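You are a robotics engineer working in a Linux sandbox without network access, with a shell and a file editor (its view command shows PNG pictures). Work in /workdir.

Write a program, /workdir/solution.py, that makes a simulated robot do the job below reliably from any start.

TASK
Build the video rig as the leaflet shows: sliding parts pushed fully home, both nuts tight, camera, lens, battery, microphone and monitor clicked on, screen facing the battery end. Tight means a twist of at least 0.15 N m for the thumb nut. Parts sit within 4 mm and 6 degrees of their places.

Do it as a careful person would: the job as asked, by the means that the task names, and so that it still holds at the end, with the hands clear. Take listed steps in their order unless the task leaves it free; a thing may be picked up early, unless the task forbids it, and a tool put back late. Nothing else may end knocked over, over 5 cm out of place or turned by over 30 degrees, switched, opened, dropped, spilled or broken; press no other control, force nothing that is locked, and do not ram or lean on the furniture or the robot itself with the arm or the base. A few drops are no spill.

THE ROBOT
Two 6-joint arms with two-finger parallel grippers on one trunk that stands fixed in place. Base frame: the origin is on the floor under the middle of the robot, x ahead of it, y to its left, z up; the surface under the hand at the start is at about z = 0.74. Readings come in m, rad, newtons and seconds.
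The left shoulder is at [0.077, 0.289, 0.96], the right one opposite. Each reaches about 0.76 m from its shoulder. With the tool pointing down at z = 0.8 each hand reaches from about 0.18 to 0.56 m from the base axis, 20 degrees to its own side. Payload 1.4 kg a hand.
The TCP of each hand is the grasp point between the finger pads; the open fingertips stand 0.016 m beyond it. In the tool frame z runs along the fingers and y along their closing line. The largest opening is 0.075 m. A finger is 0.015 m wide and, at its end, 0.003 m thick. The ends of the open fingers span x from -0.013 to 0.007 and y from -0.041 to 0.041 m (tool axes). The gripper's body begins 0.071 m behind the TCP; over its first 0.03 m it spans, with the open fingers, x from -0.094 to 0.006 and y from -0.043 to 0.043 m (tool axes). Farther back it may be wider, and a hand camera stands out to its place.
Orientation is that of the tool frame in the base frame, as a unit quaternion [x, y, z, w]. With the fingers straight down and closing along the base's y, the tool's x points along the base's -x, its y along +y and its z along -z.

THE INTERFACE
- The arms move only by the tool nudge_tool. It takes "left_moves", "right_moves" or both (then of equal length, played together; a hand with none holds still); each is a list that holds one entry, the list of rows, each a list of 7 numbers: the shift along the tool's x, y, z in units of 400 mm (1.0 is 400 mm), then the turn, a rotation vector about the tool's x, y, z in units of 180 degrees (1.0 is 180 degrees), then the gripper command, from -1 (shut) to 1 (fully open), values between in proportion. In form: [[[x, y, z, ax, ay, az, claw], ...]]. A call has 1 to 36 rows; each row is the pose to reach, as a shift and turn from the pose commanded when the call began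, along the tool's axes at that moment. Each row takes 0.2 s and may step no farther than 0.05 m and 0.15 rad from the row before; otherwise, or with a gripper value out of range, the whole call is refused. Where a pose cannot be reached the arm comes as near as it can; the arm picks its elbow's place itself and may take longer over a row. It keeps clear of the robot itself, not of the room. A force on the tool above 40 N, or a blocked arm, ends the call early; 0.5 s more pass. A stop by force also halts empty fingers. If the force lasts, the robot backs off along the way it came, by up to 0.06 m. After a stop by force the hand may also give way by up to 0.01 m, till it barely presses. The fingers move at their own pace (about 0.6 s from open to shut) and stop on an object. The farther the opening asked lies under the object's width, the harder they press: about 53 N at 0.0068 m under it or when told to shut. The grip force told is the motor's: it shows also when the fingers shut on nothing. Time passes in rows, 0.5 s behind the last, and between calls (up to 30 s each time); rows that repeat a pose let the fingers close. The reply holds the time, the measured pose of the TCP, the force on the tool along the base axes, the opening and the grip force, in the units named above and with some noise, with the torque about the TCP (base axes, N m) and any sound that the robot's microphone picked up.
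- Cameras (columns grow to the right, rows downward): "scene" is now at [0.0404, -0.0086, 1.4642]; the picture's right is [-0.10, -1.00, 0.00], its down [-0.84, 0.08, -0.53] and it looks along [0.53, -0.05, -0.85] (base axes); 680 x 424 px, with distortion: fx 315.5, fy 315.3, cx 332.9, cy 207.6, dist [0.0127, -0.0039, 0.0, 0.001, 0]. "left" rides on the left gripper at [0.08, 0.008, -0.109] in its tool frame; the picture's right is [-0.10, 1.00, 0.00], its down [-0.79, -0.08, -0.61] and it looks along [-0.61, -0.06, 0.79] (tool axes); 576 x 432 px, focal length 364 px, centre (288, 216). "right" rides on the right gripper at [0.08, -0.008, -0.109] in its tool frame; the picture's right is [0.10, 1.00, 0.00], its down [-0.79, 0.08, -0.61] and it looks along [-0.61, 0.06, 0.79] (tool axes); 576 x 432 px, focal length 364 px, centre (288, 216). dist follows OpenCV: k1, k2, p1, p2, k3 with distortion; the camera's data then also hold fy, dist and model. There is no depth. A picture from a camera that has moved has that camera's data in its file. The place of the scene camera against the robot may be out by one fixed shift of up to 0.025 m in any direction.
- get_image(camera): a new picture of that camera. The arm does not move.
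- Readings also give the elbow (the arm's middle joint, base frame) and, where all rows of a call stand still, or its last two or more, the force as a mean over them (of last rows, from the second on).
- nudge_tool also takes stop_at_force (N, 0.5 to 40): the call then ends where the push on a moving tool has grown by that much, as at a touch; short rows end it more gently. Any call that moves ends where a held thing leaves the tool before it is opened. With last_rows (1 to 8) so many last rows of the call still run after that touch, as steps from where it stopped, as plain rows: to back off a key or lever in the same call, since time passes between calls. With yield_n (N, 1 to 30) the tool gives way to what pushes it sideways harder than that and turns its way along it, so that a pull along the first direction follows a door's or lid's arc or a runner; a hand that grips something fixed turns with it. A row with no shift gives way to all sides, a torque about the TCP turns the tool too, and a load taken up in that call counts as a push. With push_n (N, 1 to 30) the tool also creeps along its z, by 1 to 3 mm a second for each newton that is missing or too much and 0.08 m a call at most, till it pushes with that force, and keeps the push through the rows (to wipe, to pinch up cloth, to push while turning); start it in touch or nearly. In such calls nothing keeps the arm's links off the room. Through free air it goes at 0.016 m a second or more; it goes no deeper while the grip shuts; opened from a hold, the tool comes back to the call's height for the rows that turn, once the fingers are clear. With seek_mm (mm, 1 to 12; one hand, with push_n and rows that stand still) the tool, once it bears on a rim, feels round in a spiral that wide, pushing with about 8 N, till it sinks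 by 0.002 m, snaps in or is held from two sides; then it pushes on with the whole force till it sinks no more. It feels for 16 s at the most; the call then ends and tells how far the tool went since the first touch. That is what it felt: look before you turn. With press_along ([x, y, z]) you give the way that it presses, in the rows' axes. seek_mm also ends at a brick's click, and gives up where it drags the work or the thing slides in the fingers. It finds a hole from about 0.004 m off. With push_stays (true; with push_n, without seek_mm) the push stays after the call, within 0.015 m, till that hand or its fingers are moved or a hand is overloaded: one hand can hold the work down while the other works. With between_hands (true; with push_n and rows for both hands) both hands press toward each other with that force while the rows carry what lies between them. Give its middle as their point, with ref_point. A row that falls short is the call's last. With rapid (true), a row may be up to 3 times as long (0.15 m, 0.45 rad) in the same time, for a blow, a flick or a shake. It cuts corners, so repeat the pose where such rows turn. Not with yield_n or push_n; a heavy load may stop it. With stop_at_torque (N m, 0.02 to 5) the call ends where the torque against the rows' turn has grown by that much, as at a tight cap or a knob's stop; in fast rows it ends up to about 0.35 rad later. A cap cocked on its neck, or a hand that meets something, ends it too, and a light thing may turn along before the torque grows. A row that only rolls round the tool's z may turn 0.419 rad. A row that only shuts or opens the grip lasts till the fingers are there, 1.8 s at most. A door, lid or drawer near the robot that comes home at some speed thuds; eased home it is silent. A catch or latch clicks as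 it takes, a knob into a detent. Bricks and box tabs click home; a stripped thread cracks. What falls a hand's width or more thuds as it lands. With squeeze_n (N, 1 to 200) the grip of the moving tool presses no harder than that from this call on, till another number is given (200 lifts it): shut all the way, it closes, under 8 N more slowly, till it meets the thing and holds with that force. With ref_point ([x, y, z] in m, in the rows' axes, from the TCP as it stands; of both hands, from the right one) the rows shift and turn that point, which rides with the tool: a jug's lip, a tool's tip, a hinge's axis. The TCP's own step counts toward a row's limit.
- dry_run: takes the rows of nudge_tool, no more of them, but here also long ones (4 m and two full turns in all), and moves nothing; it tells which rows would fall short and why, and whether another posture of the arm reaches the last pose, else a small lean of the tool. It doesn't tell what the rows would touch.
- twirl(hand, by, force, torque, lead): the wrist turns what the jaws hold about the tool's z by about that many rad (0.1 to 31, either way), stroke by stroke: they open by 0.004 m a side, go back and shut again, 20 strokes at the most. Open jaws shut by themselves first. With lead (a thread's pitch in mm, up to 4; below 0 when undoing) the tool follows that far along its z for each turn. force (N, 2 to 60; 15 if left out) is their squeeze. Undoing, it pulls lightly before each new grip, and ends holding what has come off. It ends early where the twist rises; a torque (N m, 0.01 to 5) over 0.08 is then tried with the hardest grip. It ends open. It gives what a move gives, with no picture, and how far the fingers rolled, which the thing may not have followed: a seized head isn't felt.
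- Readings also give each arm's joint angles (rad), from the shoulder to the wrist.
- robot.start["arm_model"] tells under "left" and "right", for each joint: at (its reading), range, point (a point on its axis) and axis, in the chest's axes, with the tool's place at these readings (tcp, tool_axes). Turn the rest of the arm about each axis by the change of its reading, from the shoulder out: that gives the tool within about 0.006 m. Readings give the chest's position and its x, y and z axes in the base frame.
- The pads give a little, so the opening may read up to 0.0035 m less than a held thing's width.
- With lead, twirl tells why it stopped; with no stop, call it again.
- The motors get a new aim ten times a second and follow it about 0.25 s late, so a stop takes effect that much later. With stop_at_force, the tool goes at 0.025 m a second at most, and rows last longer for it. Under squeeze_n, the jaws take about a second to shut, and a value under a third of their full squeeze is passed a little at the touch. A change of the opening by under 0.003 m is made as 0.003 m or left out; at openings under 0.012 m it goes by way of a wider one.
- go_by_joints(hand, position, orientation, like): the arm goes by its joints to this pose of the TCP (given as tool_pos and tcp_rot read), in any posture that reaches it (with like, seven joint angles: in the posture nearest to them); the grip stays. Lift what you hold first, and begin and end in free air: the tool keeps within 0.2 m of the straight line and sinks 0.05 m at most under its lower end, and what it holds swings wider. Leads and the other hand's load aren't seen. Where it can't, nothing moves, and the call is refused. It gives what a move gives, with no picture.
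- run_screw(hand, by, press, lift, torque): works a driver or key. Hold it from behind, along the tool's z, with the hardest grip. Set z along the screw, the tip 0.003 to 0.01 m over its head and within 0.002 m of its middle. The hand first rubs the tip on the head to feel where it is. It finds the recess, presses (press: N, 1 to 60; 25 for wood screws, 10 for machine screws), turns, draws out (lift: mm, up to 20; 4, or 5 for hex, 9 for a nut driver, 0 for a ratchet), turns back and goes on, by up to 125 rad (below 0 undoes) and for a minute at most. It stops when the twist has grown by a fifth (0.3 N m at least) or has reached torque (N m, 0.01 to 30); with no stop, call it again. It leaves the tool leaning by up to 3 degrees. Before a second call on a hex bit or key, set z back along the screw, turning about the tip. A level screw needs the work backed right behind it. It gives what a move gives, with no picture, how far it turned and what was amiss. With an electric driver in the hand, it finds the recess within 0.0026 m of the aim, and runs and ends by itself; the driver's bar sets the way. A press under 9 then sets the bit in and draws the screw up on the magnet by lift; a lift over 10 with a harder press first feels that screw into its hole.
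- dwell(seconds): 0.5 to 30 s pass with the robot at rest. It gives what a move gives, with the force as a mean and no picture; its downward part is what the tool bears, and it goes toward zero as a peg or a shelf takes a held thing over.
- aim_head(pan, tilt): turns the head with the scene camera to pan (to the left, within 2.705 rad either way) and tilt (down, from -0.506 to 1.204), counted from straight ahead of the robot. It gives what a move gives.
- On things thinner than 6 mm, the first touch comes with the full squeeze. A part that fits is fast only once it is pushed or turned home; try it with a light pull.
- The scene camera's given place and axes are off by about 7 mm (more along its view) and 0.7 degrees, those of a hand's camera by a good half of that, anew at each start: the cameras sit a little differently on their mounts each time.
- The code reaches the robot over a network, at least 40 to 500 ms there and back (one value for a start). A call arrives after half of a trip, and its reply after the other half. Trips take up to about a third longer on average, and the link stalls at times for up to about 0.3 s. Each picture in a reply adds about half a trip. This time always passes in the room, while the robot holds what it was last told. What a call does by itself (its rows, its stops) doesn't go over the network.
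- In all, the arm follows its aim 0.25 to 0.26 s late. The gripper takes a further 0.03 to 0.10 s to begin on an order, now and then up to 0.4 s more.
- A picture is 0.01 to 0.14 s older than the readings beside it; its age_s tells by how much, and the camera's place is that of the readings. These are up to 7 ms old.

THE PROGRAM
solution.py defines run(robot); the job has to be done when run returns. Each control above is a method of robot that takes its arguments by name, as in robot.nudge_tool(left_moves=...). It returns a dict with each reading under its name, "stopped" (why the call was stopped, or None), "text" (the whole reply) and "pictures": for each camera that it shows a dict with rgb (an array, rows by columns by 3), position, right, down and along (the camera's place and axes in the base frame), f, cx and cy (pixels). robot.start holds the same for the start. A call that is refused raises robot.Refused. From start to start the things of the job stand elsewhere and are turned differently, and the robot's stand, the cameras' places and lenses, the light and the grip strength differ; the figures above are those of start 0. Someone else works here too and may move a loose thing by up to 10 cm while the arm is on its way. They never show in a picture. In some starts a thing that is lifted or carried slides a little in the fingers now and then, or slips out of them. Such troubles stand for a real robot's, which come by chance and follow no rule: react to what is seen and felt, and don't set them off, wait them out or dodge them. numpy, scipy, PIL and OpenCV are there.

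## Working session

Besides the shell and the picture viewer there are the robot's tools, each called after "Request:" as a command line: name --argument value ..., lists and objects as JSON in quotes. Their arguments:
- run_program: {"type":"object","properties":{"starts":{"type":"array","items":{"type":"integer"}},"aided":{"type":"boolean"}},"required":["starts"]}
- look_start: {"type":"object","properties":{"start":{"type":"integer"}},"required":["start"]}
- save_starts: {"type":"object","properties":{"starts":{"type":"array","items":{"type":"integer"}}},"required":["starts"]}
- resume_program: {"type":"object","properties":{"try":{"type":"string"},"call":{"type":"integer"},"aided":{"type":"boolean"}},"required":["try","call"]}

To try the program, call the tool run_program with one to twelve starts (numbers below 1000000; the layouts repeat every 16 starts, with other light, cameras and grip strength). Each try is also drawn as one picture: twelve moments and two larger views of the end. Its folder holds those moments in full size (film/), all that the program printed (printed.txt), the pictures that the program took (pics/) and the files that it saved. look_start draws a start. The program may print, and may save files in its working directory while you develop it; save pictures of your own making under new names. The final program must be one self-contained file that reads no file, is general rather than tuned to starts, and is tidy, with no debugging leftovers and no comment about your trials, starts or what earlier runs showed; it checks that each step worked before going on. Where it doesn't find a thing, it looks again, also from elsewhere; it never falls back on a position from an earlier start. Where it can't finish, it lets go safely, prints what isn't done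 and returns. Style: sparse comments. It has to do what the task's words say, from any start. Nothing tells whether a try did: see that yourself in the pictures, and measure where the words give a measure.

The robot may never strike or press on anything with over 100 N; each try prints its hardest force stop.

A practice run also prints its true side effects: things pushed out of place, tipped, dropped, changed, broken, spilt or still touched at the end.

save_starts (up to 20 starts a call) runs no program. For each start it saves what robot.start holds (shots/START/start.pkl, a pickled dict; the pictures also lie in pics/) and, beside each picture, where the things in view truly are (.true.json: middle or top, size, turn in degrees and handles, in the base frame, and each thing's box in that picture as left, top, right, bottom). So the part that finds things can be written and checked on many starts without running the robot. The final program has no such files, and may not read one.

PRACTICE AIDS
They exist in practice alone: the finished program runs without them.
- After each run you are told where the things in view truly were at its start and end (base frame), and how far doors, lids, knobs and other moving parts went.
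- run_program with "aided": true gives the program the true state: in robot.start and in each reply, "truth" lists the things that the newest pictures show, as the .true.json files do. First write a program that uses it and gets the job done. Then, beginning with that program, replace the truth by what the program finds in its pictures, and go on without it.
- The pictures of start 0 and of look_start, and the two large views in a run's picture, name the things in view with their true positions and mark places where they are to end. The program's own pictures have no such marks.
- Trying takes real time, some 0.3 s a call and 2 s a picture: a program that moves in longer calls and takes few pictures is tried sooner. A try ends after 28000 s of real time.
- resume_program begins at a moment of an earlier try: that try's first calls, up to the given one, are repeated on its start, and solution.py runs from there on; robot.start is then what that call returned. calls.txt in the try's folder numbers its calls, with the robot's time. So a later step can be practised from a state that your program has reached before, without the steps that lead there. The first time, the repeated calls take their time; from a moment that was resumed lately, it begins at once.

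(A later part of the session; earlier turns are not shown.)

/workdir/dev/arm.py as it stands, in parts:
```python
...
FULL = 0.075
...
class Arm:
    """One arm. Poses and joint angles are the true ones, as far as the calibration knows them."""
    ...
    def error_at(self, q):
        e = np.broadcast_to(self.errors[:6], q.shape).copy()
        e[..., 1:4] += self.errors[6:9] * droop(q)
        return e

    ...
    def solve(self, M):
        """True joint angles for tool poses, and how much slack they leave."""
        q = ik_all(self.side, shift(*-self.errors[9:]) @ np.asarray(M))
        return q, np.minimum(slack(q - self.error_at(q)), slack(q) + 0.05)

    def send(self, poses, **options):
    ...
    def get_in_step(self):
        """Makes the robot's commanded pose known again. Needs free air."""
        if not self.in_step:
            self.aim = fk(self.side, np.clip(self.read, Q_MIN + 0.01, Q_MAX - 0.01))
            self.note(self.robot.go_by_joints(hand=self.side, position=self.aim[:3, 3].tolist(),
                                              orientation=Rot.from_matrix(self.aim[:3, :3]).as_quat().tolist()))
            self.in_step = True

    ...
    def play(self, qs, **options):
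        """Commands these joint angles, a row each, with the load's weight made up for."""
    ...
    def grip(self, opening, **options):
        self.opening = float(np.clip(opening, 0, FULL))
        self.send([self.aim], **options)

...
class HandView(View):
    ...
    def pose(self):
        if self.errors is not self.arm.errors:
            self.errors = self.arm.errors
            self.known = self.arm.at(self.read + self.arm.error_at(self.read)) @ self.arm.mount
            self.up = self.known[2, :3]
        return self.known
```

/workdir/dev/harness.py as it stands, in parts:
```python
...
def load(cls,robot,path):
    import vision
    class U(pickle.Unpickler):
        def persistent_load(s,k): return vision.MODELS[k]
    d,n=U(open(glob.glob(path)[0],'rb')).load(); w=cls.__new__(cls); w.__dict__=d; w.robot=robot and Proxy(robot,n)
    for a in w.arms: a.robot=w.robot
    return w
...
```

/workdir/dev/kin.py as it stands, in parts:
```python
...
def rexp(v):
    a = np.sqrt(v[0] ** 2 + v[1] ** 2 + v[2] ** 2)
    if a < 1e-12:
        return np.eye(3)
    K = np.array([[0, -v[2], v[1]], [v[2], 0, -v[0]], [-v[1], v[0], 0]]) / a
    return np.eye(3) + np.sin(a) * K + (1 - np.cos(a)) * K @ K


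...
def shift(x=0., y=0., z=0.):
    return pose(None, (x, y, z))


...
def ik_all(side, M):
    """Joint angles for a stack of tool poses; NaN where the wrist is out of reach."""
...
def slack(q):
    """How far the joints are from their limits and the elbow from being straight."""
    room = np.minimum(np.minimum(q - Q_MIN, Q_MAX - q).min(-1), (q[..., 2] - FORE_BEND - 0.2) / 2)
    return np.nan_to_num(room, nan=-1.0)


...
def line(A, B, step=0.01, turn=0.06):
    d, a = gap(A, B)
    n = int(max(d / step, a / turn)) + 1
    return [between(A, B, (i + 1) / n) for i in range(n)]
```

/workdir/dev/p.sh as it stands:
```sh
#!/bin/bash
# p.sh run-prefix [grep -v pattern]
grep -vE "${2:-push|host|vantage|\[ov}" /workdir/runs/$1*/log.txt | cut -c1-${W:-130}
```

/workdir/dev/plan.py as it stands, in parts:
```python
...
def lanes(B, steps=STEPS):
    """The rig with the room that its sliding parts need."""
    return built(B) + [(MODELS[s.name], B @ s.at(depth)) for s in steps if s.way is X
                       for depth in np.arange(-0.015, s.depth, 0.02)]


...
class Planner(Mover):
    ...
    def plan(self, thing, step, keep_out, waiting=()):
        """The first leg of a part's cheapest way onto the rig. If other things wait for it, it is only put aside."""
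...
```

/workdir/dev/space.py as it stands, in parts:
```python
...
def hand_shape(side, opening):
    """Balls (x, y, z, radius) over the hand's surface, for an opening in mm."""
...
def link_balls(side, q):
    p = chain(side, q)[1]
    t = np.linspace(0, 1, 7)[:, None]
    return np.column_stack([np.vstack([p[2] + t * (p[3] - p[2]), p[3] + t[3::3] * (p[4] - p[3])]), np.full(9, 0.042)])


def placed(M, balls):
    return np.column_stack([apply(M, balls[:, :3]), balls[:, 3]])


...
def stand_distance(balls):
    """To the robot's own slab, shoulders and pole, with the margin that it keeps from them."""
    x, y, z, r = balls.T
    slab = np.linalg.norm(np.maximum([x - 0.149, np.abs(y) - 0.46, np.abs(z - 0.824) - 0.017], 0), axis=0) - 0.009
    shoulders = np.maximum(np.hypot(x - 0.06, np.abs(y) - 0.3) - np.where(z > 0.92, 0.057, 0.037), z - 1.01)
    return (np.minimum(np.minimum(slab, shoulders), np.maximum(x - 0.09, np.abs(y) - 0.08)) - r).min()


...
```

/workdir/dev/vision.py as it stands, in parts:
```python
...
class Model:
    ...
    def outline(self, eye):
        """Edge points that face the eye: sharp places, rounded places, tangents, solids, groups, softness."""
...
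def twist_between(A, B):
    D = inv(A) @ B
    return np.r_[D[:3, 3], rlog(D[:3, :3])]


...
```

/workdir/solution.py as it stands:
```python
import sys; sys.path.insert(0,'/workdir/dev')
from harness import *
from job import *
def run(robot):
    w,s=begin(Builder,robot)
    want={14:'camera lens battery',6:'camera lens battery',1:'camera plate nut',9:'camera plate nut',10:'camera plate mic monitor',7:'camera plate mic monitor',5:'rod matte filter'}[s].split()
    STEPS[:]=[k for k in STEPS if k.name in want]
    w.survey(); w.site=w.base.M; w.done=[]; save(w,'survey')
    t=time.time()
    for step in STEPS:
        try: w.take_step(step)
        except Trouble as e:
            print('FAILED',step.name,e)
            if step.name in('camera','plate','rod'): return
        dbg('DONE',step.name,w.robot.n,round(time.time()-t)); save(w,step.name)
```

```bash
cd /workdir; sed -n '1,3p;192,204p' runs/031_start14/calls.txt | cut -c1-260; ls runs/031_start14/film | head -20; ls runs/031_start14/pics | tail -30 | tr '\n' ' '; grep -rn "short by" runs/0[0-2]*/printed.txt | head -5 | cut -c1-600
```

```text
1 0.8 s go_by_joints
2 5.0 s nudge_tool
3 5.9 s go_by_joints
192 460.1 s nudge_tool
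193 460.2 s get_image
194 463.0 s nudge_tool
195 463.1 s get_image
196 464.2 s nudge_tool
197 465.1 s nudge_tool
198 465.9 s nudge_tool
199 466.8 s nudge_tool
200 469.0 s nudge_tool
201 470.3 s nudge_tool
202 471.5 s nudge_tool
203 473.0 s nudge_tool
204 474.6 s nudge_tool
00_0s.png
01_26s.png
02_54s.png
03_110s.png
04_140s.png
05_182s.png
06_219s.png
07_286s.png
08_345s.png
09_432s.png
10_507s.png
11_622s.png
312_left.json 312_left.png 315_left.json 315_left.png 319_right.json 319_right.png 321_right.json 321_right.png 324_right.json 324_right.png 327_right.json 327_right.png 330_right.json 330_right.png 333_right.json 333_right.png 336_right.json 336_right.png 339_right.json 339_right.png 345_left.json 345_left.png 349_right.json 349_right.png 351_right.json 351_right.png 353_right.json 353_right.png 357_left.json 357_left.png runs/003_start1/printed.txt:26:left hand would fall short: row 2 (row 2: joint 4 at its end (1 is at the shoulder); short by 0.763 m and 0.0 rad; no clear posture reaches the last pose from here)
runs/021_start4/printed.txt:1:0.3 0.76 0 left hand would fall short: row 13, 14, 15, 16, 17, 18, 19, 20, 21, 22, 23 (row 13: the arm would meet the robot's body; short by 0.006 m and 0.0 rad; no clear posture reaches the last pose from here)
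runs/021_start4/printed.txt:2:0.3 0.76 1.6 left hand would fall short: row 11, 12, 13, 14, 15, 16, 17, 18, 19, 20, 21, 22, 23 (row 11: the arm would meet the robot's body; short by 0.008 m and 0.0 rad; no clear posture reaches the last pose from here)
runs/021_start4/printed.txt:3:0.3 0.76 -1.6 left hand would fall short: row 11, 12, 13, 14, 15, 16, 17, 18, 19, 20, 21, 22, 23 (row 11: the arm would meet the robot's body; short by 0.008 m and 0.0 rad; no clear posture reaches the last pose from here)
runs/021_start4/printed.txt:4:0.05 0.76 0 left hand would fall short: row 17, 18, 19, 20, 21, 22, 23 (row 17: the arm would meet the robot's body; short by 0.011 m and 0.0 rad; no clear posture reaches the last pose from here)
```

View /workdir/runs/031_start14/film.png

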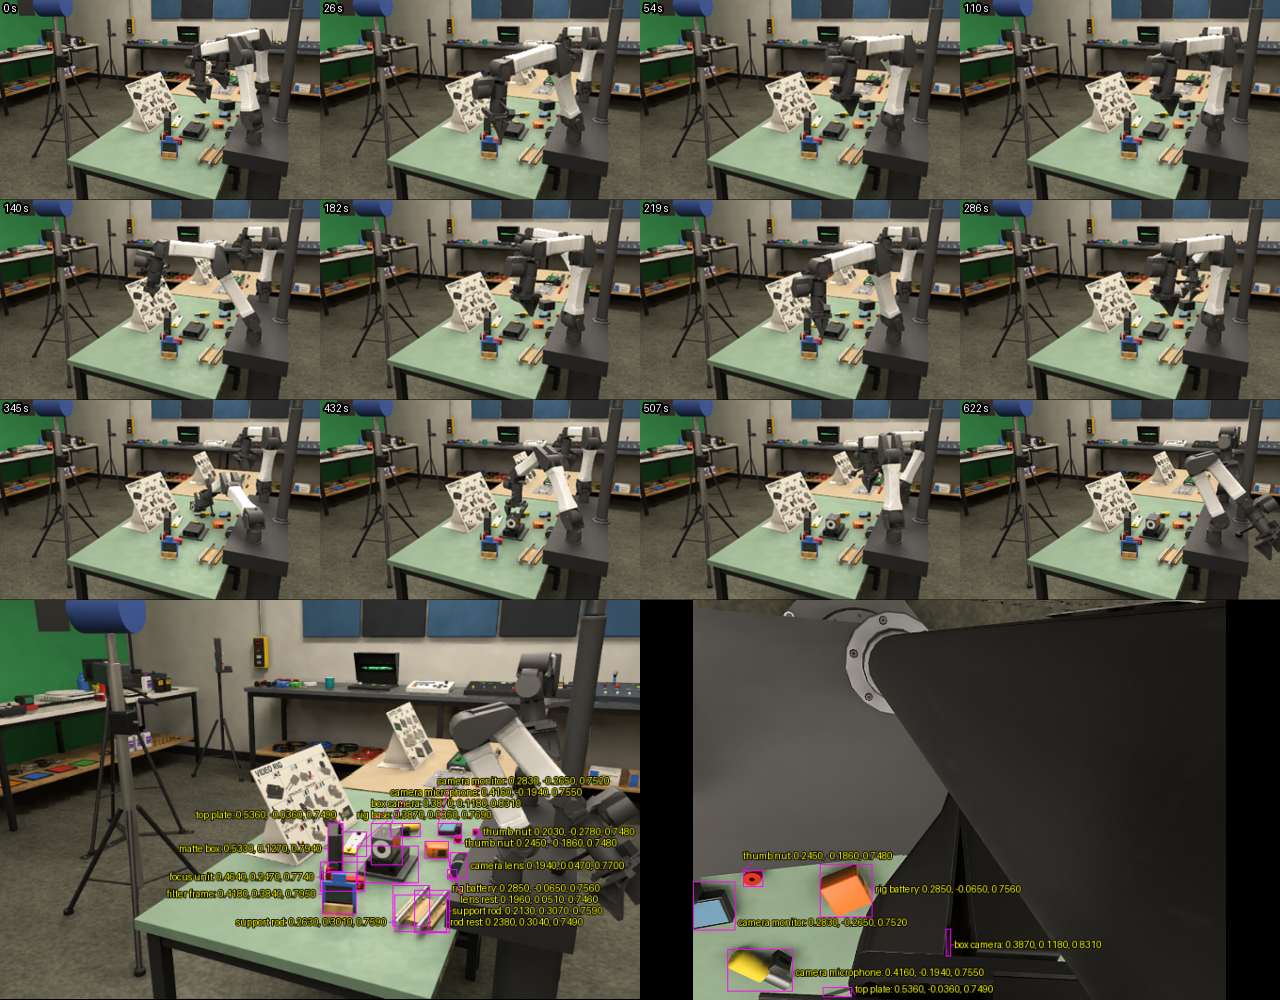

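```bash
cd /workdir/dev; export OMP_NUM_THREADS=1 OPENBLAS_NUM_THREADS=1; cat > /tmp/t1.py <<'E'
import sys; sys.path.insert(0,'/workdir/dev')
from harness import *
from job import *
np.set_printoptions(precision=3)
for s in (14,6):
    w=load(Builder,None,f'/workdir/runs/031_start{s}/ck_camera.pkl')
    th=w.all('lens')[0]; step=[k for k in STEPS if k.name=='lens'][0]
    leg=w.plan(th,step,outline(lanes(w.site,[step])))
    arm=leg.arm; T=th.M@leg.grasp.G
    print(s,arm.side,T, arm.errors)
    for dz in (0.06,0.04,0.02,0):
        q=arm.solve(shift(z=dz)@T)[0]; r=q-arm.error_at(q)
        h=hand_shape(arm.side,round(leg.grasp.opening*1000))
        print(dz,q,stand_distance(placed(arm.at(q),h)),stand_distance(placed(fk(arm.side,r),h)),stand_distance(placed(fk(arm.side,q),h)),stand_distance(link_balls(arm.side,r)))
E
python3 /tmp/t1.py; cat /workdir/runs/021_start4/solution.py 2>/dev/null | head -40; cut -c1-75 /workdir/runs/021_start4/printed.txt | head -40
```

```text
14 left [[-0.021  0.969 -0.247  0.2  ]
 [ 1.     0.021 -0.005  0.059]
 [ 0.    -0.247 -0.969  0.78 ]
 [ 0.     0.     0.     1.   ]] [-0.002 -0.008  0.003  0.023  0.002 -0.043  0.002  0.     0.     0.006 -0.003  0.001]
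0.06 [ 1.011  0.407  1.943  0.922  1.357 -0.552] 0.004615666610212435 0.00018611743875974508 -0.0010956510842007796 0.03179942868912059
0.04 [ 1.011  0.448  1.974  0.849  1.357 -0.552] 0.004615666610212324 0.0002524752152638452 -0.0010956510842008906 0.0352296295718327
0.02 [ 1.011  0.495  2.     0.777  1.357 -0.552] 0.006406512983976339 0.0009478618883591843 0.000585279187534319 0.02751367838833032
0 [ 1.011  0.546  2.019  0.707  1.357 -0.552] 0.003807024909445742 -0.0016310655469754156 -0.001904292784967473 0.026990366747227747
6 left [[-0.32  -0.943 -0.086  0.211]
 [-0.911  0.332 -0.244  0.203]
 [ 0.259  0.    -0.966  0.775]
 [ 0.     0.     0.     1.   ]] [ 0.001 -0.009  0.005 -0.014 -0.019  0.039  0.001  0.    -0.     0.     0.008  0.001]
0.06 [ 0.132 -0.097  2.622  0.672  1.315  1.358] 0.015756371891887146 0.012895040758225314 0.015364277056646771 0.055973444736548895
0.04 [ 0.132 -0.019  2.661  0.554  1.315  1.358] 0.011504527492206705 0.008724944484345182 0.010902477024639765 0.04773591766673472
0.02 [0.132 0.072 2.692 0.432 1.315 1.358] 0.005152373145290675 0.002786850667173187 0.004712121051531256 0.038997154516101175
0 [0.132 0.175 2.715 0.306 1.315 1.358] 0.002514472391943504 0.0005098107355997281 0.0021847683550740658 0.04788632325130208
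import sys; sys.path.insert(0,'/workdir/dev')
from harness import *
from arm import *
def run(robot):
    a=Arm(robot,'left')
    def dry(poses):
        rows=[]
        for M in poses:
            t=twist_between(a.aim,M); rows.append([*(t[:3]/0.4).tolist(),*(t[3:]/PI).tolist(),1.0])
        return robot.dry_run(left_moves=[rows])
    for y,z,yaw in [(0.3,0.76,0),(0.3,0.76,PI/2),(0.3,0.76,-PI/2),(0.05,0.76,0),(0.05,0.76,PI/2),(0.05,0.76,-PI/2),(0.55,0.76,0),(0.3,0.86,0),(0.3,0.92,0)]:
        P=[pose(rz(yaw)@rz(PI)@DOWN@rz(0),(x,y,z)) if False else pose(rz(yaw)@DOWN,(x,y,z)) for x in np.arange(0.32,0.099,-0.01)]
        r=dry(P); print(y,z,round(yaw,1),r['text'][:420].replace('\n',' | '))
0.3 0.76 0 left hand would fall short: row 13, 14, 15, 16, 17, 18, 19, 20, 
0.3 0.76 1.6 left hand would fall short: row 11, 12, 13, 14, 15, 16, 17, 18
0.3 0.76 -1.6 left hand would fall short: row 11, 12, 13, 14, 15, 16, 17, 1
0.05 0.76 0 left hand would fall short: row 17, 18, 19, 20, 21, 22, 23 (row
0.05 0.76 1.6 left hand would fall short: row 1, 2, 3, 4, 5, 6, 7, 8, 9, 10
0.05 0.76 -1.6 left hand would fall short: row 11, 12, 13, 14, 15, 16, 17, 
0.55 0.76 0 every row is in reach
0.3 0.86 0 left hand would fall short: row 11, 12, 13, 14, 15, 16, 17, 18, 
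0.3 0.92 0 left hand would fall short: row 15, 16, 17, 18, 19, 20, 21, 22, 
```

```bash
cd /workdir; for s in 1 9; do echo == $s; sed -n '/ck plate/,$p' runs/031_start$s/log.txt | grep -vE "host|vantage|\[ov|TEXT (left|right) \(" | cut -c1-230 | head -48; done
```

```text
== 1
[ck plate call 133]
nut nut right 0.0 False
  see nut 0.00 1.00 [-13.9   1.4  -1.    0.1  13.8  -3.3] []
TROUBLE the nut is not where it was
  found nut [ 188.1 -418.6  748. ] was [ 188.8 -419.9  748. ] [0. 0. 1.]
nut nut right 0.0 False
  see nut 0.00 1.00 [-0.3 -1.1  0.  -0.8  0.2  0.4] []
TROUBLE the nut is not where it was
  found nut [ 188.6 -421.3  748. ] was [ 188.1 -418.6  748. ] [0. 0. 1.]
nut nut right 0.0 False
  see nut 0.00 1.00 [-0.4 -0.6  0.  -0.1  0.1 -0. ] []
TROUBLE the nut is not where it was
  found nut [ 188.3 -421.5  748. ] was [ 188.6 -421.3  748. ] [0. 0. 1.]
nut nut right 0.0 False
  see nut 0.00 1.00 [ 1.6 -0.5 -0.  -0.1 -0.2 -0.1] []
TROUBLE the nut is not where it was
DONE nut 163 410
[ck nut call 163]
  found nut [ 188.  -420.9  748. ] was [ 188.3 -421.5  748. ] [0. 0. 1.]
nut nut right 0.0 False
  see nut 0.03 1.00 [ -0.1   3.6  -0.9  -0.5  -3.2 -11.9] []
TROUBLE the nut is not where it was
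  found nut [ 186.9 -420.   748. ] was [ 188.  -420.9  748. ] [0. 0. 1.]
nut nut right 0.0 False
  see nut 0.00 1.00 [-0.6 -2.5  1.3 -1.6 -3.6 -1.4] []
TROUBLE the nut is not where it was
  found nut [ 189.  -419.4  748. ] was [ 186.9 -420.   748. ] [0. 0. 1.]
nut nut right 0.0 False
  see nut 0.25 1.00 [ 0.7  2.  -0.6 -1.2 -3.  -0.7] []
TROUBLE the nut is not where it was
  found nut [ 188.5 -419.8  748. ] was [ 189.  -419.4  748. ] [0. 0. 1.]
nut nut right 0.0 False
  see nut 0.00 1.00 [-1.2 -0.8 -0.  -0.1  0.2  0.1] []
TROUBLE the nut is not where it was
DONE nut 198 524
[ck nut call 198]
== 9
[ck plate call 148]
nut nut left 0.0 False
  see nut 0.46 1.00 [-0.6 -0.8 -1.4  1.  -3.   0.5] []
  grip nut 20.2 22.0 [-0.1 -0.4  0.6]
  weight 0.1
  hold nut 0.58/0.85 0.58/0.86 0.60/0.86 50 [ 1.1  0.2 -0.4 -1.   0.9 -0. ]
  hold nut 0.46/0.85 0.51/0.86 0.50/0.86 51 [ 1.2  0.4 -0.4  0.2 -1.  -0.1]
  rig 0.67 0.94 700 [-3.2  1.9  1.7 -4.1  3.8  3.3]
  hold nut 0.46/0.86 0.51/0.89 0.50/0.89 50 [ 0.9  0.2 -0.2  0.4  1.  -0.1]
  push 5.0 3 [ 0.8  6.1 -1.3] [ 2.2 -3.7 -0.9] [-1.1 -2.9  4.3]
  push -5.0 0 [0.6 5.9 3.1] [-1.4 -3.5 -0.1] [-1.7 -4.8 -2. ]
  push 2.0 2 [-0.6  0.3 -3.3] [3.4 7.4 4.5] [-0.3 -3.4  1. ]
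  push 5.0 3 [-1.2  0.3 -3.5] [ 3.8  7.2 -0.1] [-1.8 -5.5  0.4]
  push 2.0 1 [-0.6 -0.  -3. ] [3.7 7.4 0.3] [-1.4 -5.3 -3. ]
  twirl [ 1.9 -4.6 -9.8] 0.0207 [0.6 1.1 0.5 1.5 1.6 0.1] the arm has no room for the strokes ['clock: 480.5', 'fingers rolled: 1.1', 'strokes: 4', 'stopped: the arm has no room for the strokes'] ['stopped', 'text', 'clock', 'ches
  push 8.8 0 [ 5.6  0.9 -8.5] [  6.2  -9.  -20.7] [ 1.5  3.  -0.2]
  fitted 0.60 591 0.54 0.80 1.00 depth 4.8 of 8.8 [-0.3 -0.1  4.  -0.  -3.6  0. ]
TROUBLE the nut is not home
  fitted 0.60 577 0.58 0.82 1.00 depth 4.9 of 8.8 [-0.3 -0.1 -0.1 -0.3 -2.7  0. ]
  push 8.8 2 [ 0.3  0.5 -5.5] [ 3.9 -0.8 -3.2] [2.2 7.5 6.5]
  push 8.8 4 [ 0.9 -0.3 -6.3] [ 1.6 -0.3 -1.9] [-0.4 -5.9  2.8]
  push 8.8 4 [-0.7  0.6 -6. ] [ 2.7 -0.6  1.8] [1.7 7.1 6.3]
  push 6.0 0 [ 0.4  0.2 -5. ] [ 3.  -2.6  1.8] [1.  3.1 2. ]
  fitted 0.66 548 0.59 0.79 1.00 depth 5.3 of 8.8 [-0.3 -0.1  0.7  0.1 -2.6  0. ]
TROUBLE the nut is not home
  fitted 0.59 554 0.56 0.80 1.00 depth 5.0 of 8.8 [-0.3 -0.2  0.2  1.  -2.5  0. ]
  push 8.8 2 [-0.1  0.2 -5.7] [ 4.1 -0.7 -2.5] [0.9 3.6 1.5]
  push 8.8 4 [-0.9  0.3 -6.2] [ 4.4 -0.9 -3.9] [1.5 6.2 5.6]
  push 8.8 4 [ 0.1  0.3 -6.3] [ 5.4 -1.  -3.1] [0.7 5.3 4.9]
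  push 6.3 0 [ 0.2  0.6 -3.3] [ 3.1 -5.8  1.9] [0.4 6.6 2.1]
  fitted 0.66 546 0.59 0.78 1.00 depth 5.5 of 8.8 [-0.3 -0.5  0.8  2.6 -2.8  0. ]
TROUBLE the nut is not home
  fitted 0.59 558 0.56 0.81 1.00 depth 4.9 of 8.8 [-0.3 -0.7  0.5  2.2 -2.   0.1]
  push 8.8 2 [-0.6  0.6 -5.3] [ 8.5 -1.5 -1.6] [-0.2  3.6  3.4]
  push 8.8 4 [-0.9  0.7 -5.7] [6.8 0.8 1.4] [0.6 3.9 5.3]
  push 8.8 4 [-0.4  0.4 -5.7] [ 5.6 -0.8  2.8] [-0.4 -4.2  3. ]
  push 5.7 0 [-0.7  1.7 -2.4] [ 7.5 -1.2  2.2] [0.6 4.6 1.6]
  fitted 0.65 598 0.63 0.80 1.00 depth 5.0 of 8.8 [-0.3 -0.3  0.7  1.7 -2.6  0. ]
TROUBLE the nut is not home
DONE nut 227 745
[ck nut call 227]
  fitted 0.59 591 0.63 0.85 0.87 depth 4.9 of 8.8 [-0.2 -0.1  0.1 -0.  -4.5  0. ]
  push 8.8 2 [ 1.3 -0.1 -5.4] [ 0.7 -4.8 -8.1] [-0.6  2.1  5.2]
  push 8.8 4 [ 0.3  0.3 -5.9] [ 2.5 -3.3 -4.4] [0.3 3.5 6.6]
  push 8.8 4 [ 0.3  0.1 -5.8] [ 1.  -3.1  0.5] [0.5 0.5 4.9]
  push 5.8 0 [-0.2 -0.  -4.7] [ 0.4 -7.2  3.2] [-0.8 -8.7  0.4]
  fitted 0.60 640 0.06 0.00 1.00 depth -4.0 of 8.8 [-0.3 -0.1  9.8  0.6 -1.2 -0. ]
TROUBLE the nut is not where it was
```

```bash
cd /workdir; sed -n '/ck plate/,$p' runs/031_start10/log.txt | grep -vE "host|vantage|\[ov|see|hold" | cut -c1-110 | tail -42; echo; W=120 dev/p.sh 031_start5 'push|host|vantage|\[ov|see|hold' | tail -42
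```

```text
  push 2.0 2 [ 0.  -1.2 -3.5] [-0.7  4.9 -5.3] [-0.3 -0.3  0.1]
  push 5.0 3 [-0.2 -1.1 -5.8] [-4.8  1.4 -5.2] [ 0.1 -0.2  1.3]
  push 8.8 2 [-0.  -1.6 -7.5] [-2.3 -0.7 -4.5] [2.9 0.7 1. ]
  push 8.8 6 [-0.1 -1.5 -8.5] [-2.  -0.7 -4.2] [0.8 0.2 4.3]
  push 8.8 10 [-0.  -1.8 -8.6] [-4.1 -0.7 -4.1] [-0.1 -1.1  7.7]
  push 8.8 14 [-0.  -2.1 -8.9] [-6.  -0.9 -3.9] [ 2.7  0.8 10.9]
  push 8.8 18 [-0.  -2.4 -9.3] [-6.7  0.9 -7.1] [ 0.7  1.  13.4]
TEXT heard: snap
  push 8.8 22 [  0.2  -2.4 -10.1] [-8.4  1.1 -6.4] [ 2.   0.8 17. ]
  push 8.8 26 [ -0.3  -1.7 -10.1] [-9.4  1.4 -3.3] [-0.5  0.4 19.8]
  push 8.8 30 [ -1.5  -2.7 -11.1] [-11.5   5.4  -4.5] [ 1.1  0.9 23.9]
  push 8.8 0 [ 0.  -0.6 -9.4] [-1.2 -0.3 -5.4] [ 4.3  0.7 -0.7]
  fitted 0.65 637 0.70 0.93 1.00 depth 8.9 of 8.8 [ -0.3  -0.4   0.    5.5  21.8 -18.3]
DONE mic 197 588
[ck mic call 197]
monitor monitor right 3.4 [ 446.4 -483.   782. ]
  grip monitor 53.3 54.0 [ 0.1  0.4 -1. ]
  weight 1.8
  down [ 0.7  0.   2.1 12.5 -1.7 -6.4]
monitor monitor right 1.7 [ 340. -410.  740.]
  grip monitor 15.4 16.0 [ 1.  -0.3  0.1]
  weight 1.8
  down [-2.7 -1.2  0.6 -3.6  8.6  1.8]
monitor monitor right 0.2 False
  grip monitor 15.4 16.0 [ 0.  -0.6  0.1]
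  weight 2.9
  rig 0.59 0.94 595 [ 0.   2.8  3.6 10.1  0.1 27.5]
  push 5.0 3 [ 7.8  0.3 -1.7] [-4.  -4.3 -3.3] [ 4.3 -0.5  3.3]
  push -5.0 0 [6.5 0.5 2.5] [-1.   2.5 -5. ] [-5.8  0.4 -4. ]
  push 2.0 2 [-0.8 -2.9 -7.9] [-9.  13.4 -4.7] [-5.4  0.9 -2.2]
  push 5.0 3 [-0.5 -2.1 -8.1] [-11.3   8.5  -3.4] [ 8.  -0.1  1.5]
  push 8.8 6 [-0.3 -3.3 -9.7] [-10.8   4.3  -1.6] [ 3.9 -0.3  5.3]
  push 8.8 10 [  0.2  -3.4 -11.6] [-15.5   1.8  -2.4] [ 1.9 -0.7  9.1]
  push 8.8 14 [  0.   -3.2 -11.9] [-17.8   3.   -0.8] [ 2.6 -0.9  8.8]
  push 8.8 18 [ -0.1  -5.4 -12.5] [-18.3   5.3  -5.5] [ 4.2 -0.2 15.4]
  push 8.8 22 [ -0.6  -4.6 -13.1] [-20.1   6.4  -2.9] [ 5.5 -0.  20.1]
  push 8.8 26 [ -1.4  -4.4 -13.7] [-22.3  13.5  -5.2] [-0.7 -0.8 20.4]
  push 8.8 30 [ -2.5  -4.7 -15.5] [-20.1  17.1  -7. ] [ 2.8 -0.1 24.9]
  push 8.8 0 [ 0.2 -0.2 -7.3] [ 5.2  1.4 -3.2] [ 0.  -0.8 -1.3]
  fitted 0.57 700 0.83 0.93 1.00 depth 9.5 of 8.8 [-0.   0.8 -0.6 -4.6  1.2 12.6]
DONE monitor 267 830
[ck monitor call 267]

rod rod left 0.0 False
  grip rod 13.7 15.0 [-0.   0.3  0.2]
  weight 1.9
  rig 0.72 0.98 656 [ 1.  -2.2  0.9 -6.5 -6.6  2.2]
  fitted 0.51 164 0.62 1.00 0.25 depth 41.5 of 65.0 [-0.2  0.1  0.2  0.9 -0.2  7.7]
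  fitted 0.62 297 0.51 0.85 0.53 depth 65.0 of 65.0 [ 0.   0.4 -0.  -0.9 -0.9 -3.3]
DONE rod 81 153
[ck rod call 81]
rod rod left 0.0 False
  grip rod 13.7 15.0 [ 0.3 -1.6 -0. ]
  weight 1.7
  rig 0.60 0.99 561 [ 1.7 -1.1  0.2 -8.2 -8.9 -2.4]
  fitted 0.71 408 0.68 0.85 0.60 depth 45.2 of 65.0 [ 0.   0.1 -0.1  0.  -2.  -3.5]
  fitted 0.73 494 0.66 0.91 0.55 depth 65.0 of 65.0 [ 0.   0.1 -0.   0.  -1.5 -3.8]
DONE rod 124 288
[ck rod call 124]
matte matte left 0.0 False
TROUBLE the matte is not where it was
  found matte [545.8 170.7 794.5] was [518.6 173.1 794.5] [0. 0. 1.]
matte matte left 0.2 False
  grip matte 39.8 40.0 [ 0.4  0.6 -0.6]
  weight 2.4
  rig 0.71 0.95 694 [-0.2  0.2  1.2 -1.9 -8.3  4.7]
  fitted 0.64 585 0.73 0.98 0.94 depth 74.2 of 62.0 [ 12.3   0.   -1.6 -13.4 -15.4  10.7]
DONE matte 171 452
[ck matte call 171]
filter filter left 0.2 False
  grip filter 6.2 7.2 [-0.8  1.3  0.1]
  weight 1.3
  rig 0.56 0.86 700 [ 1.9 -1.6  0.6 -6.3 -6.1 -3.5]
TROUBLE the filter does not go on
  down [ 0.8 -3.2 -0.3 -7.7 -3.7  0.7]
filter filter left 0.2 False
  grip filter 6.2 7.2 [ 1.4 -0.8  1. ]
  weight 0.4
  rig 0.56 0.86 700 [ 1.5 -1.1  0.5 -3.9 -6.8  1.4]
TROUBLE the filter does not go on
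  SLIP [   0.7   -0.2   -4.3    3.6 -239.    -1.6]
  down [-3.4  3.  24.1 21.5 11.2 14.9]
TROUBLE the filter is not where it was
DONE filter 443 1411
[ck filter call 443]
```

```bash
cd /workdir; sed -n '/ck plate/,$p' runs/031_start1/log.txt | grep -m3 "\[ov"; sed -n '/ck plate/,$p' runs/031_start9/log.txt | grep -m8 "\[ov" | tr '\n' ' '; grep -A1 "see battery" runs/031_start14/log.txt | grep -m2 ov; cat dev/mont.py; cat dev/data.py | head -50
```

```text
    [ov9]
    [ov10]
    [ov11]
    [ov13]     [ov14]     [ov15]     [ov16]     [ov17]     [ov18]     [ov19]     [ov20]     [ov10]
    [ov11]
import sys,cv2,numpy as np
# usage: mont.py out cols scale rot files...
out,cols,sc,rot=sys.argv[1],int(sys.argv[2]),float(sys.argv[3]),int(sys.argv[4])
ims=[]
for f in sys.argv[5:]:
    im=cv2.imread(f)
    if rot&1: im=im[::-1,::-1]
    if rot&2: im=(255*(im/255.)**0.55).astype(np.uint8)
    im=cv2.resize(im,None,fx=sc,fy=sc,interpolation=cv2.INTER_CUBIC if sc>1 else cv2.INTER_AREA)
    cv2.putText(im,f.split('/')[-1][:-4],(4,14),0,0.45,(0,255,255),1)
    ims.append(im)
h=max(i.shape[0] for i in ims);w=max(i.shape[1] for i in ims)
rows=(len(ims)+cols-1)//cols
M=np.zeros((rows*h,cols*w,3),np.uint8)
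for k,i in enumerate(ims): M[k//cols*h:k//cols*h+i.shape[0],k%cols*w:k%cols*w+i.shape[1]]=i
cv2.imwrite(out,M)
import sys; sys.path.insert(0,'/workdir/dev')
import pickle
from hand import *
from explore import truths,CAM
NAMES={'rig base':'base','support rod':'rod','focus unit':'focus','matte box':'matte','filter frame':'filter','top plate':'plate','box camera':'camera','camera lens':'lens','rig battery':'battery','thumb nut':'nut','camera microphone':'mic','camera monitor':'monitor','rod rest':'rod rest','lens rest':'lens rest','filter rest':'filter rest'}
def campose(p): return pose(Rot.from_matrix(np.array([p['right'],p['down'],p['along']]).T).as_matrix(),p['position'])
def true_pose(t):
    n=NAMES[t['name']]; y=np.radians(t['yaw']); k=np.radians(t['tilt']); R=rz(y)
    if t['tilt']>45:
        if n in('camera','mic'): R=R@rx(k)
        if n=='rod': R=rz(y-PI/2)
        if n=='lens': R=rz(y+PI/2)
        if n=='battery': R=R@ry(k)
        if n=='monitor': R=R@ry(k)@rz(PI)
    return n,pose(R,np.array(t['centre'])-R@MODELS[n].centre)
import functools
@functools.cache
def mount(s,side):
    d=pickle.load(open(f'/workdir/shots/{s}/start.pkl','rb'))
    return find_mount(side,[(View(d['pictures'][side]),0.075)],CAM[side])
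@functools.cache
def open_block(s,side):
    d=pickle.load(open(f'/workdir/shots/{s}/start.pkl','rb'))
    return hand_depth(d['pictures'][side],side,0.075,mount(s,side))
def draw(view,bodies,sc=2,crop=None,gamma=0.55,others=True):
    im=cv2.resize((255*(view.rgb[...,::-1]/255)**gamma).astype(np.uint8),None,fx=sc,fy=sc,interpolation=cv2.INTER_CUBIC)
    pts=[]
    for k,(m,M) in enumerate(bodies):
        e=Edges(view,m,M,[b for j,b in enumerate(bodies) if j!=k] if others else [],5)
        if e.n<8: continue
        w=e.match(M,0.8)[3]
        for uv,ww in zip(e.uv,w):
            x,y=np.rint((uv+0.5)*sc-0.5).astype(int); im[y:y+2,x:x+2]=(0,255,0) if ww>0.4 else (255,0,255)
        if crop==k: pts=e.uv
    if crop is not None and len(pts):
        lo,hi=pts.min(0),pts.max(0); c=(lo+hi)/2*sc; h=(hi-lo).max()*sc*0.55+8
        im=cv2.getRectSubPix(im,(int(2*h),int(2*h)),tuple(map(float,c)))
    return im[::-1,::-1].copy()
def sheet(ims,out,cols=4,size=400):
    ims=[cv2.resize(i,(size,int(size*ims[0].shape[0]/ims[0].shape[1])),interpolation=cv2.INTER_AREA) for i in ims]
    while len(ims)%cols: ims.append(ims[0]*0)
    cv2.imwrite(out,np.vstack([np.hstack(ims[i:i+cols]) for i in range(0,len(ims),cols)]))
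def views(name,starts=(1,12)):
    for s in starts:
        log=pickle.load(open(f'/workdir/runs/006_start{s}/log.pkl','rb'))
        th=[true_pose(t) for t in truths(s) if t['name'] in NAMES]
        for i,l in enumerate(log):
            if name is None or NAMES[l['name']]==name:
                yield s,i,l,View(l['pic'],open_block(s,l['side'])),inv(campose(l['pic'])@inv(CAM[l['side']])@mount(s,l['side'])),th
```

```bash
cd /workdir; python3 dev/mont.py /tmp/m.png 2 0.6 0 runs/031_start1/ov009.jpg runs/031_start9/ov013.jpg runs/031_start9/ov018.jpg runs/031_start14/ov010.jpg
```

```text
(no output)
```

View /tmp/m.png

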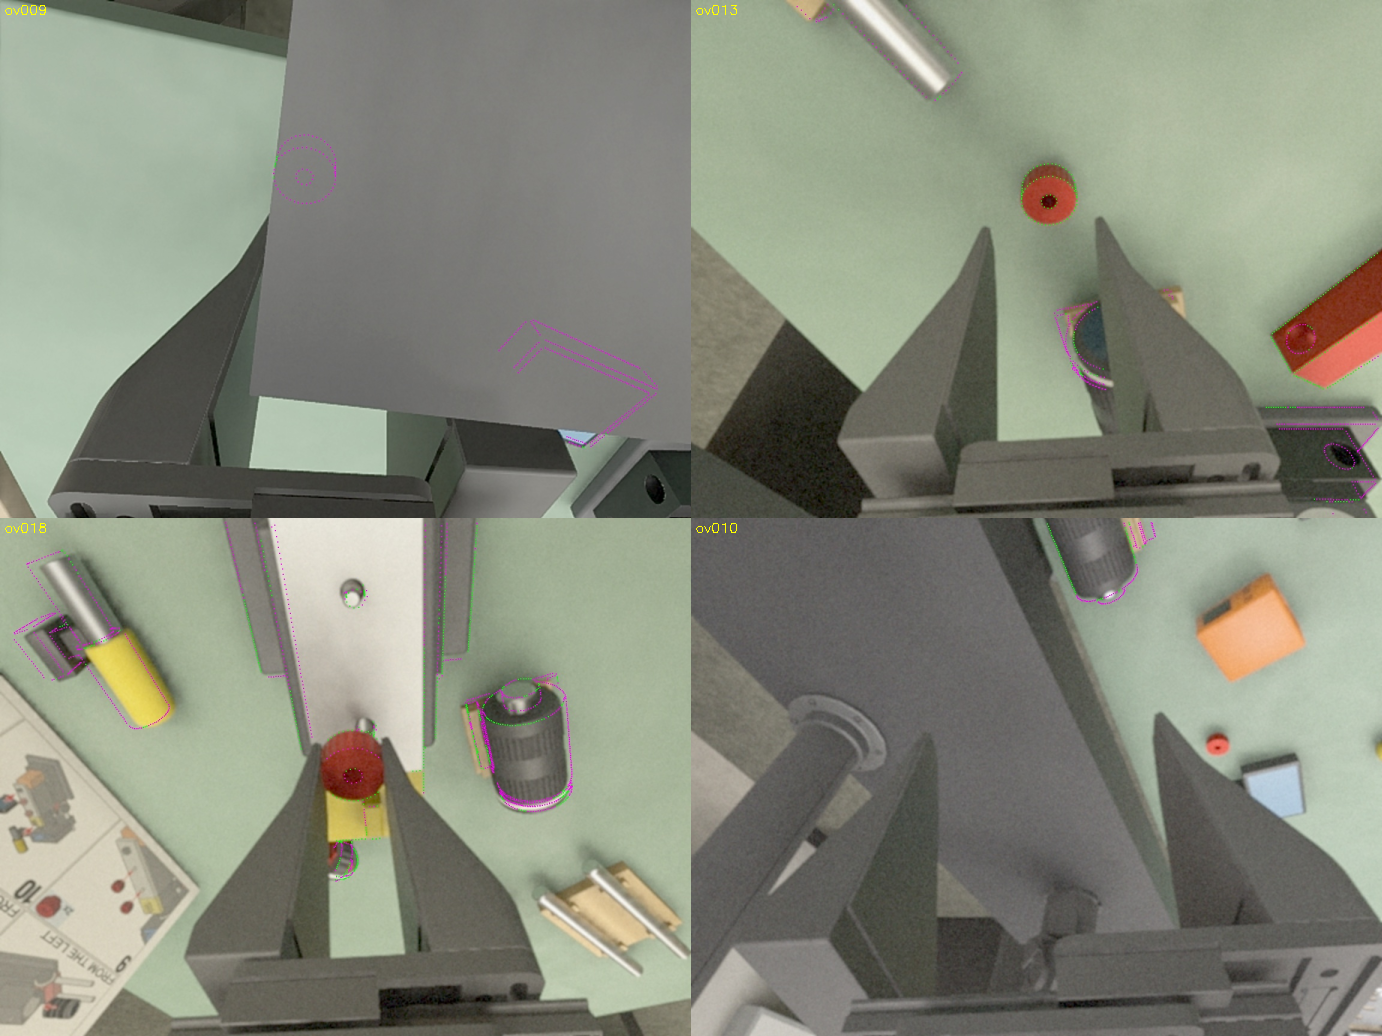

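```bash
cd /workdir
cat > solution.py <<'E'
import sys; sys.path.insert(0,'/workdir/dev')
from harness import *
from arm import *
import re
def run(robot):
    rng=np.random.default_rng(1); out=[]
    a=Arm(robot,'left'); b=Arm(robot,'right')
    from motion import PARK
    b.get_in_step(); b.play(list(np.linspace(b.q,PARK,20)))
    a.get_in_step()
    def dry(poses):
        rows=[]
        for M in poses:
            t=twist_between(a.aim,M); rows.append([*(t[:3]/0.4).tolist(),*(t[3:]/PI).tolist(),2*a.opening/FULL-1])
        return robot.dry_run(left_moves=[rows])
    for op in (0.066,0.03):
        a.grip(op); a.grip(op); n=0
        while n<110:
            az=rng.uniform(0,2*PI); R=rexp(rng.uniform(0,0.6)*np.array([np.cos(az),np.sin(az),0]))@rz(rng.uniform(0,2*PI))@DOWN
            y,z=rng.uniform(0,0.44),rng.uniform(0.755,0.83)
            h=hand_shape('left',round(op*1000))
            xs=np.arange(0.36,0.1,-0.002); d=np.array([stand_distance(placed(pose(R,(x,y,z)),h)) for x in xs])
            x0=xs[np.argmax(d<0)]
            P=[pose(R,(x,y,z)) for x in x0+np.arange(0.036,-0.021,-0.003)]
            if slack(ik_all('left',np.array(P))).min()<0.02: continue
            r=dry(P); out.append((op,P,r['text'])); n+=1
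    pickle.dump(out,open('dry.pkl','wb'))
    op,P,t=next(o for o in out[::-1] if 'body' in o[2] and 'row 1,' not in o[2])
    a.play(list(np.linspace(a.q,ik_all('left',shift(z=0.1)@P[0]),25)))
    P=[shift(z=0.04)@p for p in P]
    a.send(line(a.aim,P[0])); print(a.reply['text'])
    a.send(P[::3]+[shift(x=-0.02)@P[-1]]+P[::-3]+[P[0]]); print(a.reply['text']); print(a.aim[:3,3]*1000)
    a.send([a.aim]*2); print(a.reply['left_tool_pos'])
    a.send(P[::3]+[shift(x=-0.02)@P[-1]]); print(a.reply['text'],[k for k in a.reply]); print(a.aim[:3,3]*1000)
    a.send(line(a.aim,P[0])); print(a.reply['text']); print(a.aim[:3,3]*1000)
E
```

```text
(no output)
```

Request:
run_program --starts '[8]' --aided true

```text
start 8: the program ran to its end; ended at 119 s after 233 calls; force stops 0; side effects: wj matte is still touched; picture: runs/032_start8/film.png
truly, at the start (base frame, m): rig base middle [0.452, 0.09, 0.769], turned 0.0 degrees; support rod middle [0.252, 0.33, 0.759], turned -173.0 degrees; support rod middle [0.302, 0.336, 0.759], turned -173.0 degrees; focus unit middle [0.421, -0.07, 0.774], turned 110.0 degrees; matte box middle [0.384, 0.302, 0.794], turned -156.0 degrees; filter frame middle [0.52, 0.449, 0.795], turned -88.0 degrees; top plate middle [0.413, -0.281, 0.749], turned -108.0 degrees; box camera middle [0.567, -0.247, 0.769], turned 165.0 degrees; camera lens middle [0.316, 0.04, 0.77], turned -167.0 degrees; rig battery middle [0.299, -0.186, 0.756], turned -150.0 degrees; thumb nut middle [0.338, 0.169, 0.748], turned 118.0 degrees; thumb nut middle [0.257, 0.155, 0.748], turned 108.0 degrees; camera microphone middle [0.557, -0.093, 0.755], turned -68.0 degrees; camera monitor middle [0.349, -0.489, 0.752], turned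 -109.0 degrees; lens rest middle [0.317, 0.044, 0.746], turned -76.0 degrees; rod rest middle [0.277, 0.333, 0.749], turned -83.0 degrees
truly, at the end (base frame, m): rig base middle [0.452, 0.09, 0.769], turned 0.0 degrees; support rod middle [0.252, 0.33, 0.759], turned -173.0 degrees; support rod middle [0.302, 0.336, 0.759], turned -173.0 degrees; focus unit middle [0.421, -0.07, 0.774], turned 110.0 degrees; matte box middle [0.386, 0.302, 0.795], turned -156.0 degrees; filter frame middle [0.52, 0.449, 0.795], turned -88.0 degrees; top plate middle [0.413, -0.281, 0.749], turned -108.0 degrees; box camera middle [0.567, -0.247, 0.769], turned 165.0 degrees; camera lens middle [0.316, 0.04, 0.77], turned -167.0 degrees; rig battery middle [0.299, -0.186, 0.756], turned -150.0 degrees; thumb nut middle [0.338, 0.169, 0.748], turned 118.0 degrees; thumb nut middle [0.257, 0.155, 0.748], turned 108.0 degrees; camera microphone middle [0.557, -0.093, 0.755], turned -68.0 degrees; camera monitor middle [0.349, -0.489, 0.752], turned -109.0 degrees; rod rest middle [0.277, 0.333, 0.749], turned -83.0 degrees; lens rest middle [0.317, 0.044, 0.746], turned -76.0 degrees
061]
[242.  264.5 798.2]
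[0.2084, 0.2666, 0.7975]
TEXT  row 2 (row 2: the arm would meet the robot's body; short by 0.009 m and 0.0 rad)
clock: 116.5
left_tool_pos: [0.2084, 0.2666, 0.7975]
left_tcp_rot: [-0.074, 0.997, -0.027, 0.008]
left_wrist_force: [3.7, 0.8, -1.7]
left_moment: [0.06, 0.07, -0.03]
left_gripper_width: 0.0301
left_gripper_force: 0.1
left_joint angles: [0.094, -0.01, 0.0, 2.651, 0.476, 1.518, 0.243]
left_elbow: [0.077, 0.2979, 1.224]
left hand out of reach, approached as far as the arm can: row 2 (row 2: the arm would meet the robot's body; short by 0.009 m and 0.0 rad)
right_tool_pos: [0.2066, -0.4831, 1.0302]
right_tcp_rot: [0.434, 0.898, -0.033, 0.065]
right_wrist_force: [1.7, 0.0, 0.8]
right_moment: [-0.04, -0.02, -0.06]
right_gripper_width: 0.0751
right_gripper_force: 0.0
right_joint angles: [-0.895, -0.091, 0.0, 1.696, 1.389, 1.573, 0.005]
right_elbow: [0.0578, -0.2969, 1.2232]
left joints allow a turn about the tool's z of: [0.0, -1.396]
chest position: [0.0001, -0.0, 0.96]
chest axes: [[1.0, 0.0, 0.0], [0.0, 1.0, 0.0], [0.0, 0.0, 1.0]]
head pan, tilt: [-0.065, 1.061] ['stopped', 'text', 'clock', 'left_tool_pos', 'left_tcp_rot', 'left_wrist_force', 'left_moment', 'left_gripper_width', 'left_gripper_force', 'left_joint angles', 'left_elbow', 'left hand out of reach, approached as far as the arm can', 'right_tool_pos', 'right_tcp_rot', 'right_wrist_force', 'right_moment', 'right_gripper_width', 'right_gripper_force', 'right_joint angles', 'right_elbow', "left joints allow a turn about the tool's z of", 'chest position', 'chest axes', 'head pan, tilt', 'truth', 'pictures']
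[168.  264.5 798.2]
clock: 119.0
left_tool_pos: [0.2838, 0.265, 0.7993]
left_tcp_rot: [-0.076, 0.996, -0.028, 0.02]
left_wrist_force: [-7.1, -0.5, 2.0]
left_moment: [0.11, -0.36, 0.12]
left_gripper_width: 0.0301
left_gripper_force: 0.4
left_joint angles: [0.075, 0.218, 0.0, 2.372, 0.503, 1.52, 0.229]
left_elbow: [0.137, 0.294, 1.218]
right_tool_pos: [0.2065, -0.4831, 1.0302]
right_tcp_rot: [0.434, 0.898, -0.033, 0.065]
right_wrist_force: [1.8, 0.0, 0.8]
right_moment: [-0.1, -0.07, -0.04]
right_gripper_width: 0.0751
right_gripper_force: 0.1
right_joint angles: [-0.895, -0.091, 0.0, 1.696, 1.389, 1.573, 0.005]
right_elbow: [0.0578, -0.2969, 1.2232]
left joints allow a turn about the tool's z of: [2.443, -1.92]
chest position: [0.0001, -0.0, 0.96]
chest axes: [[1.0, 0.0, 0.0001], [0.0, 1.0, 0.0], [-0.0001, 0.0, 1.0]]
head pan, tilt: [-0.065, 1.061]
[242.  264.5 798.2]
```

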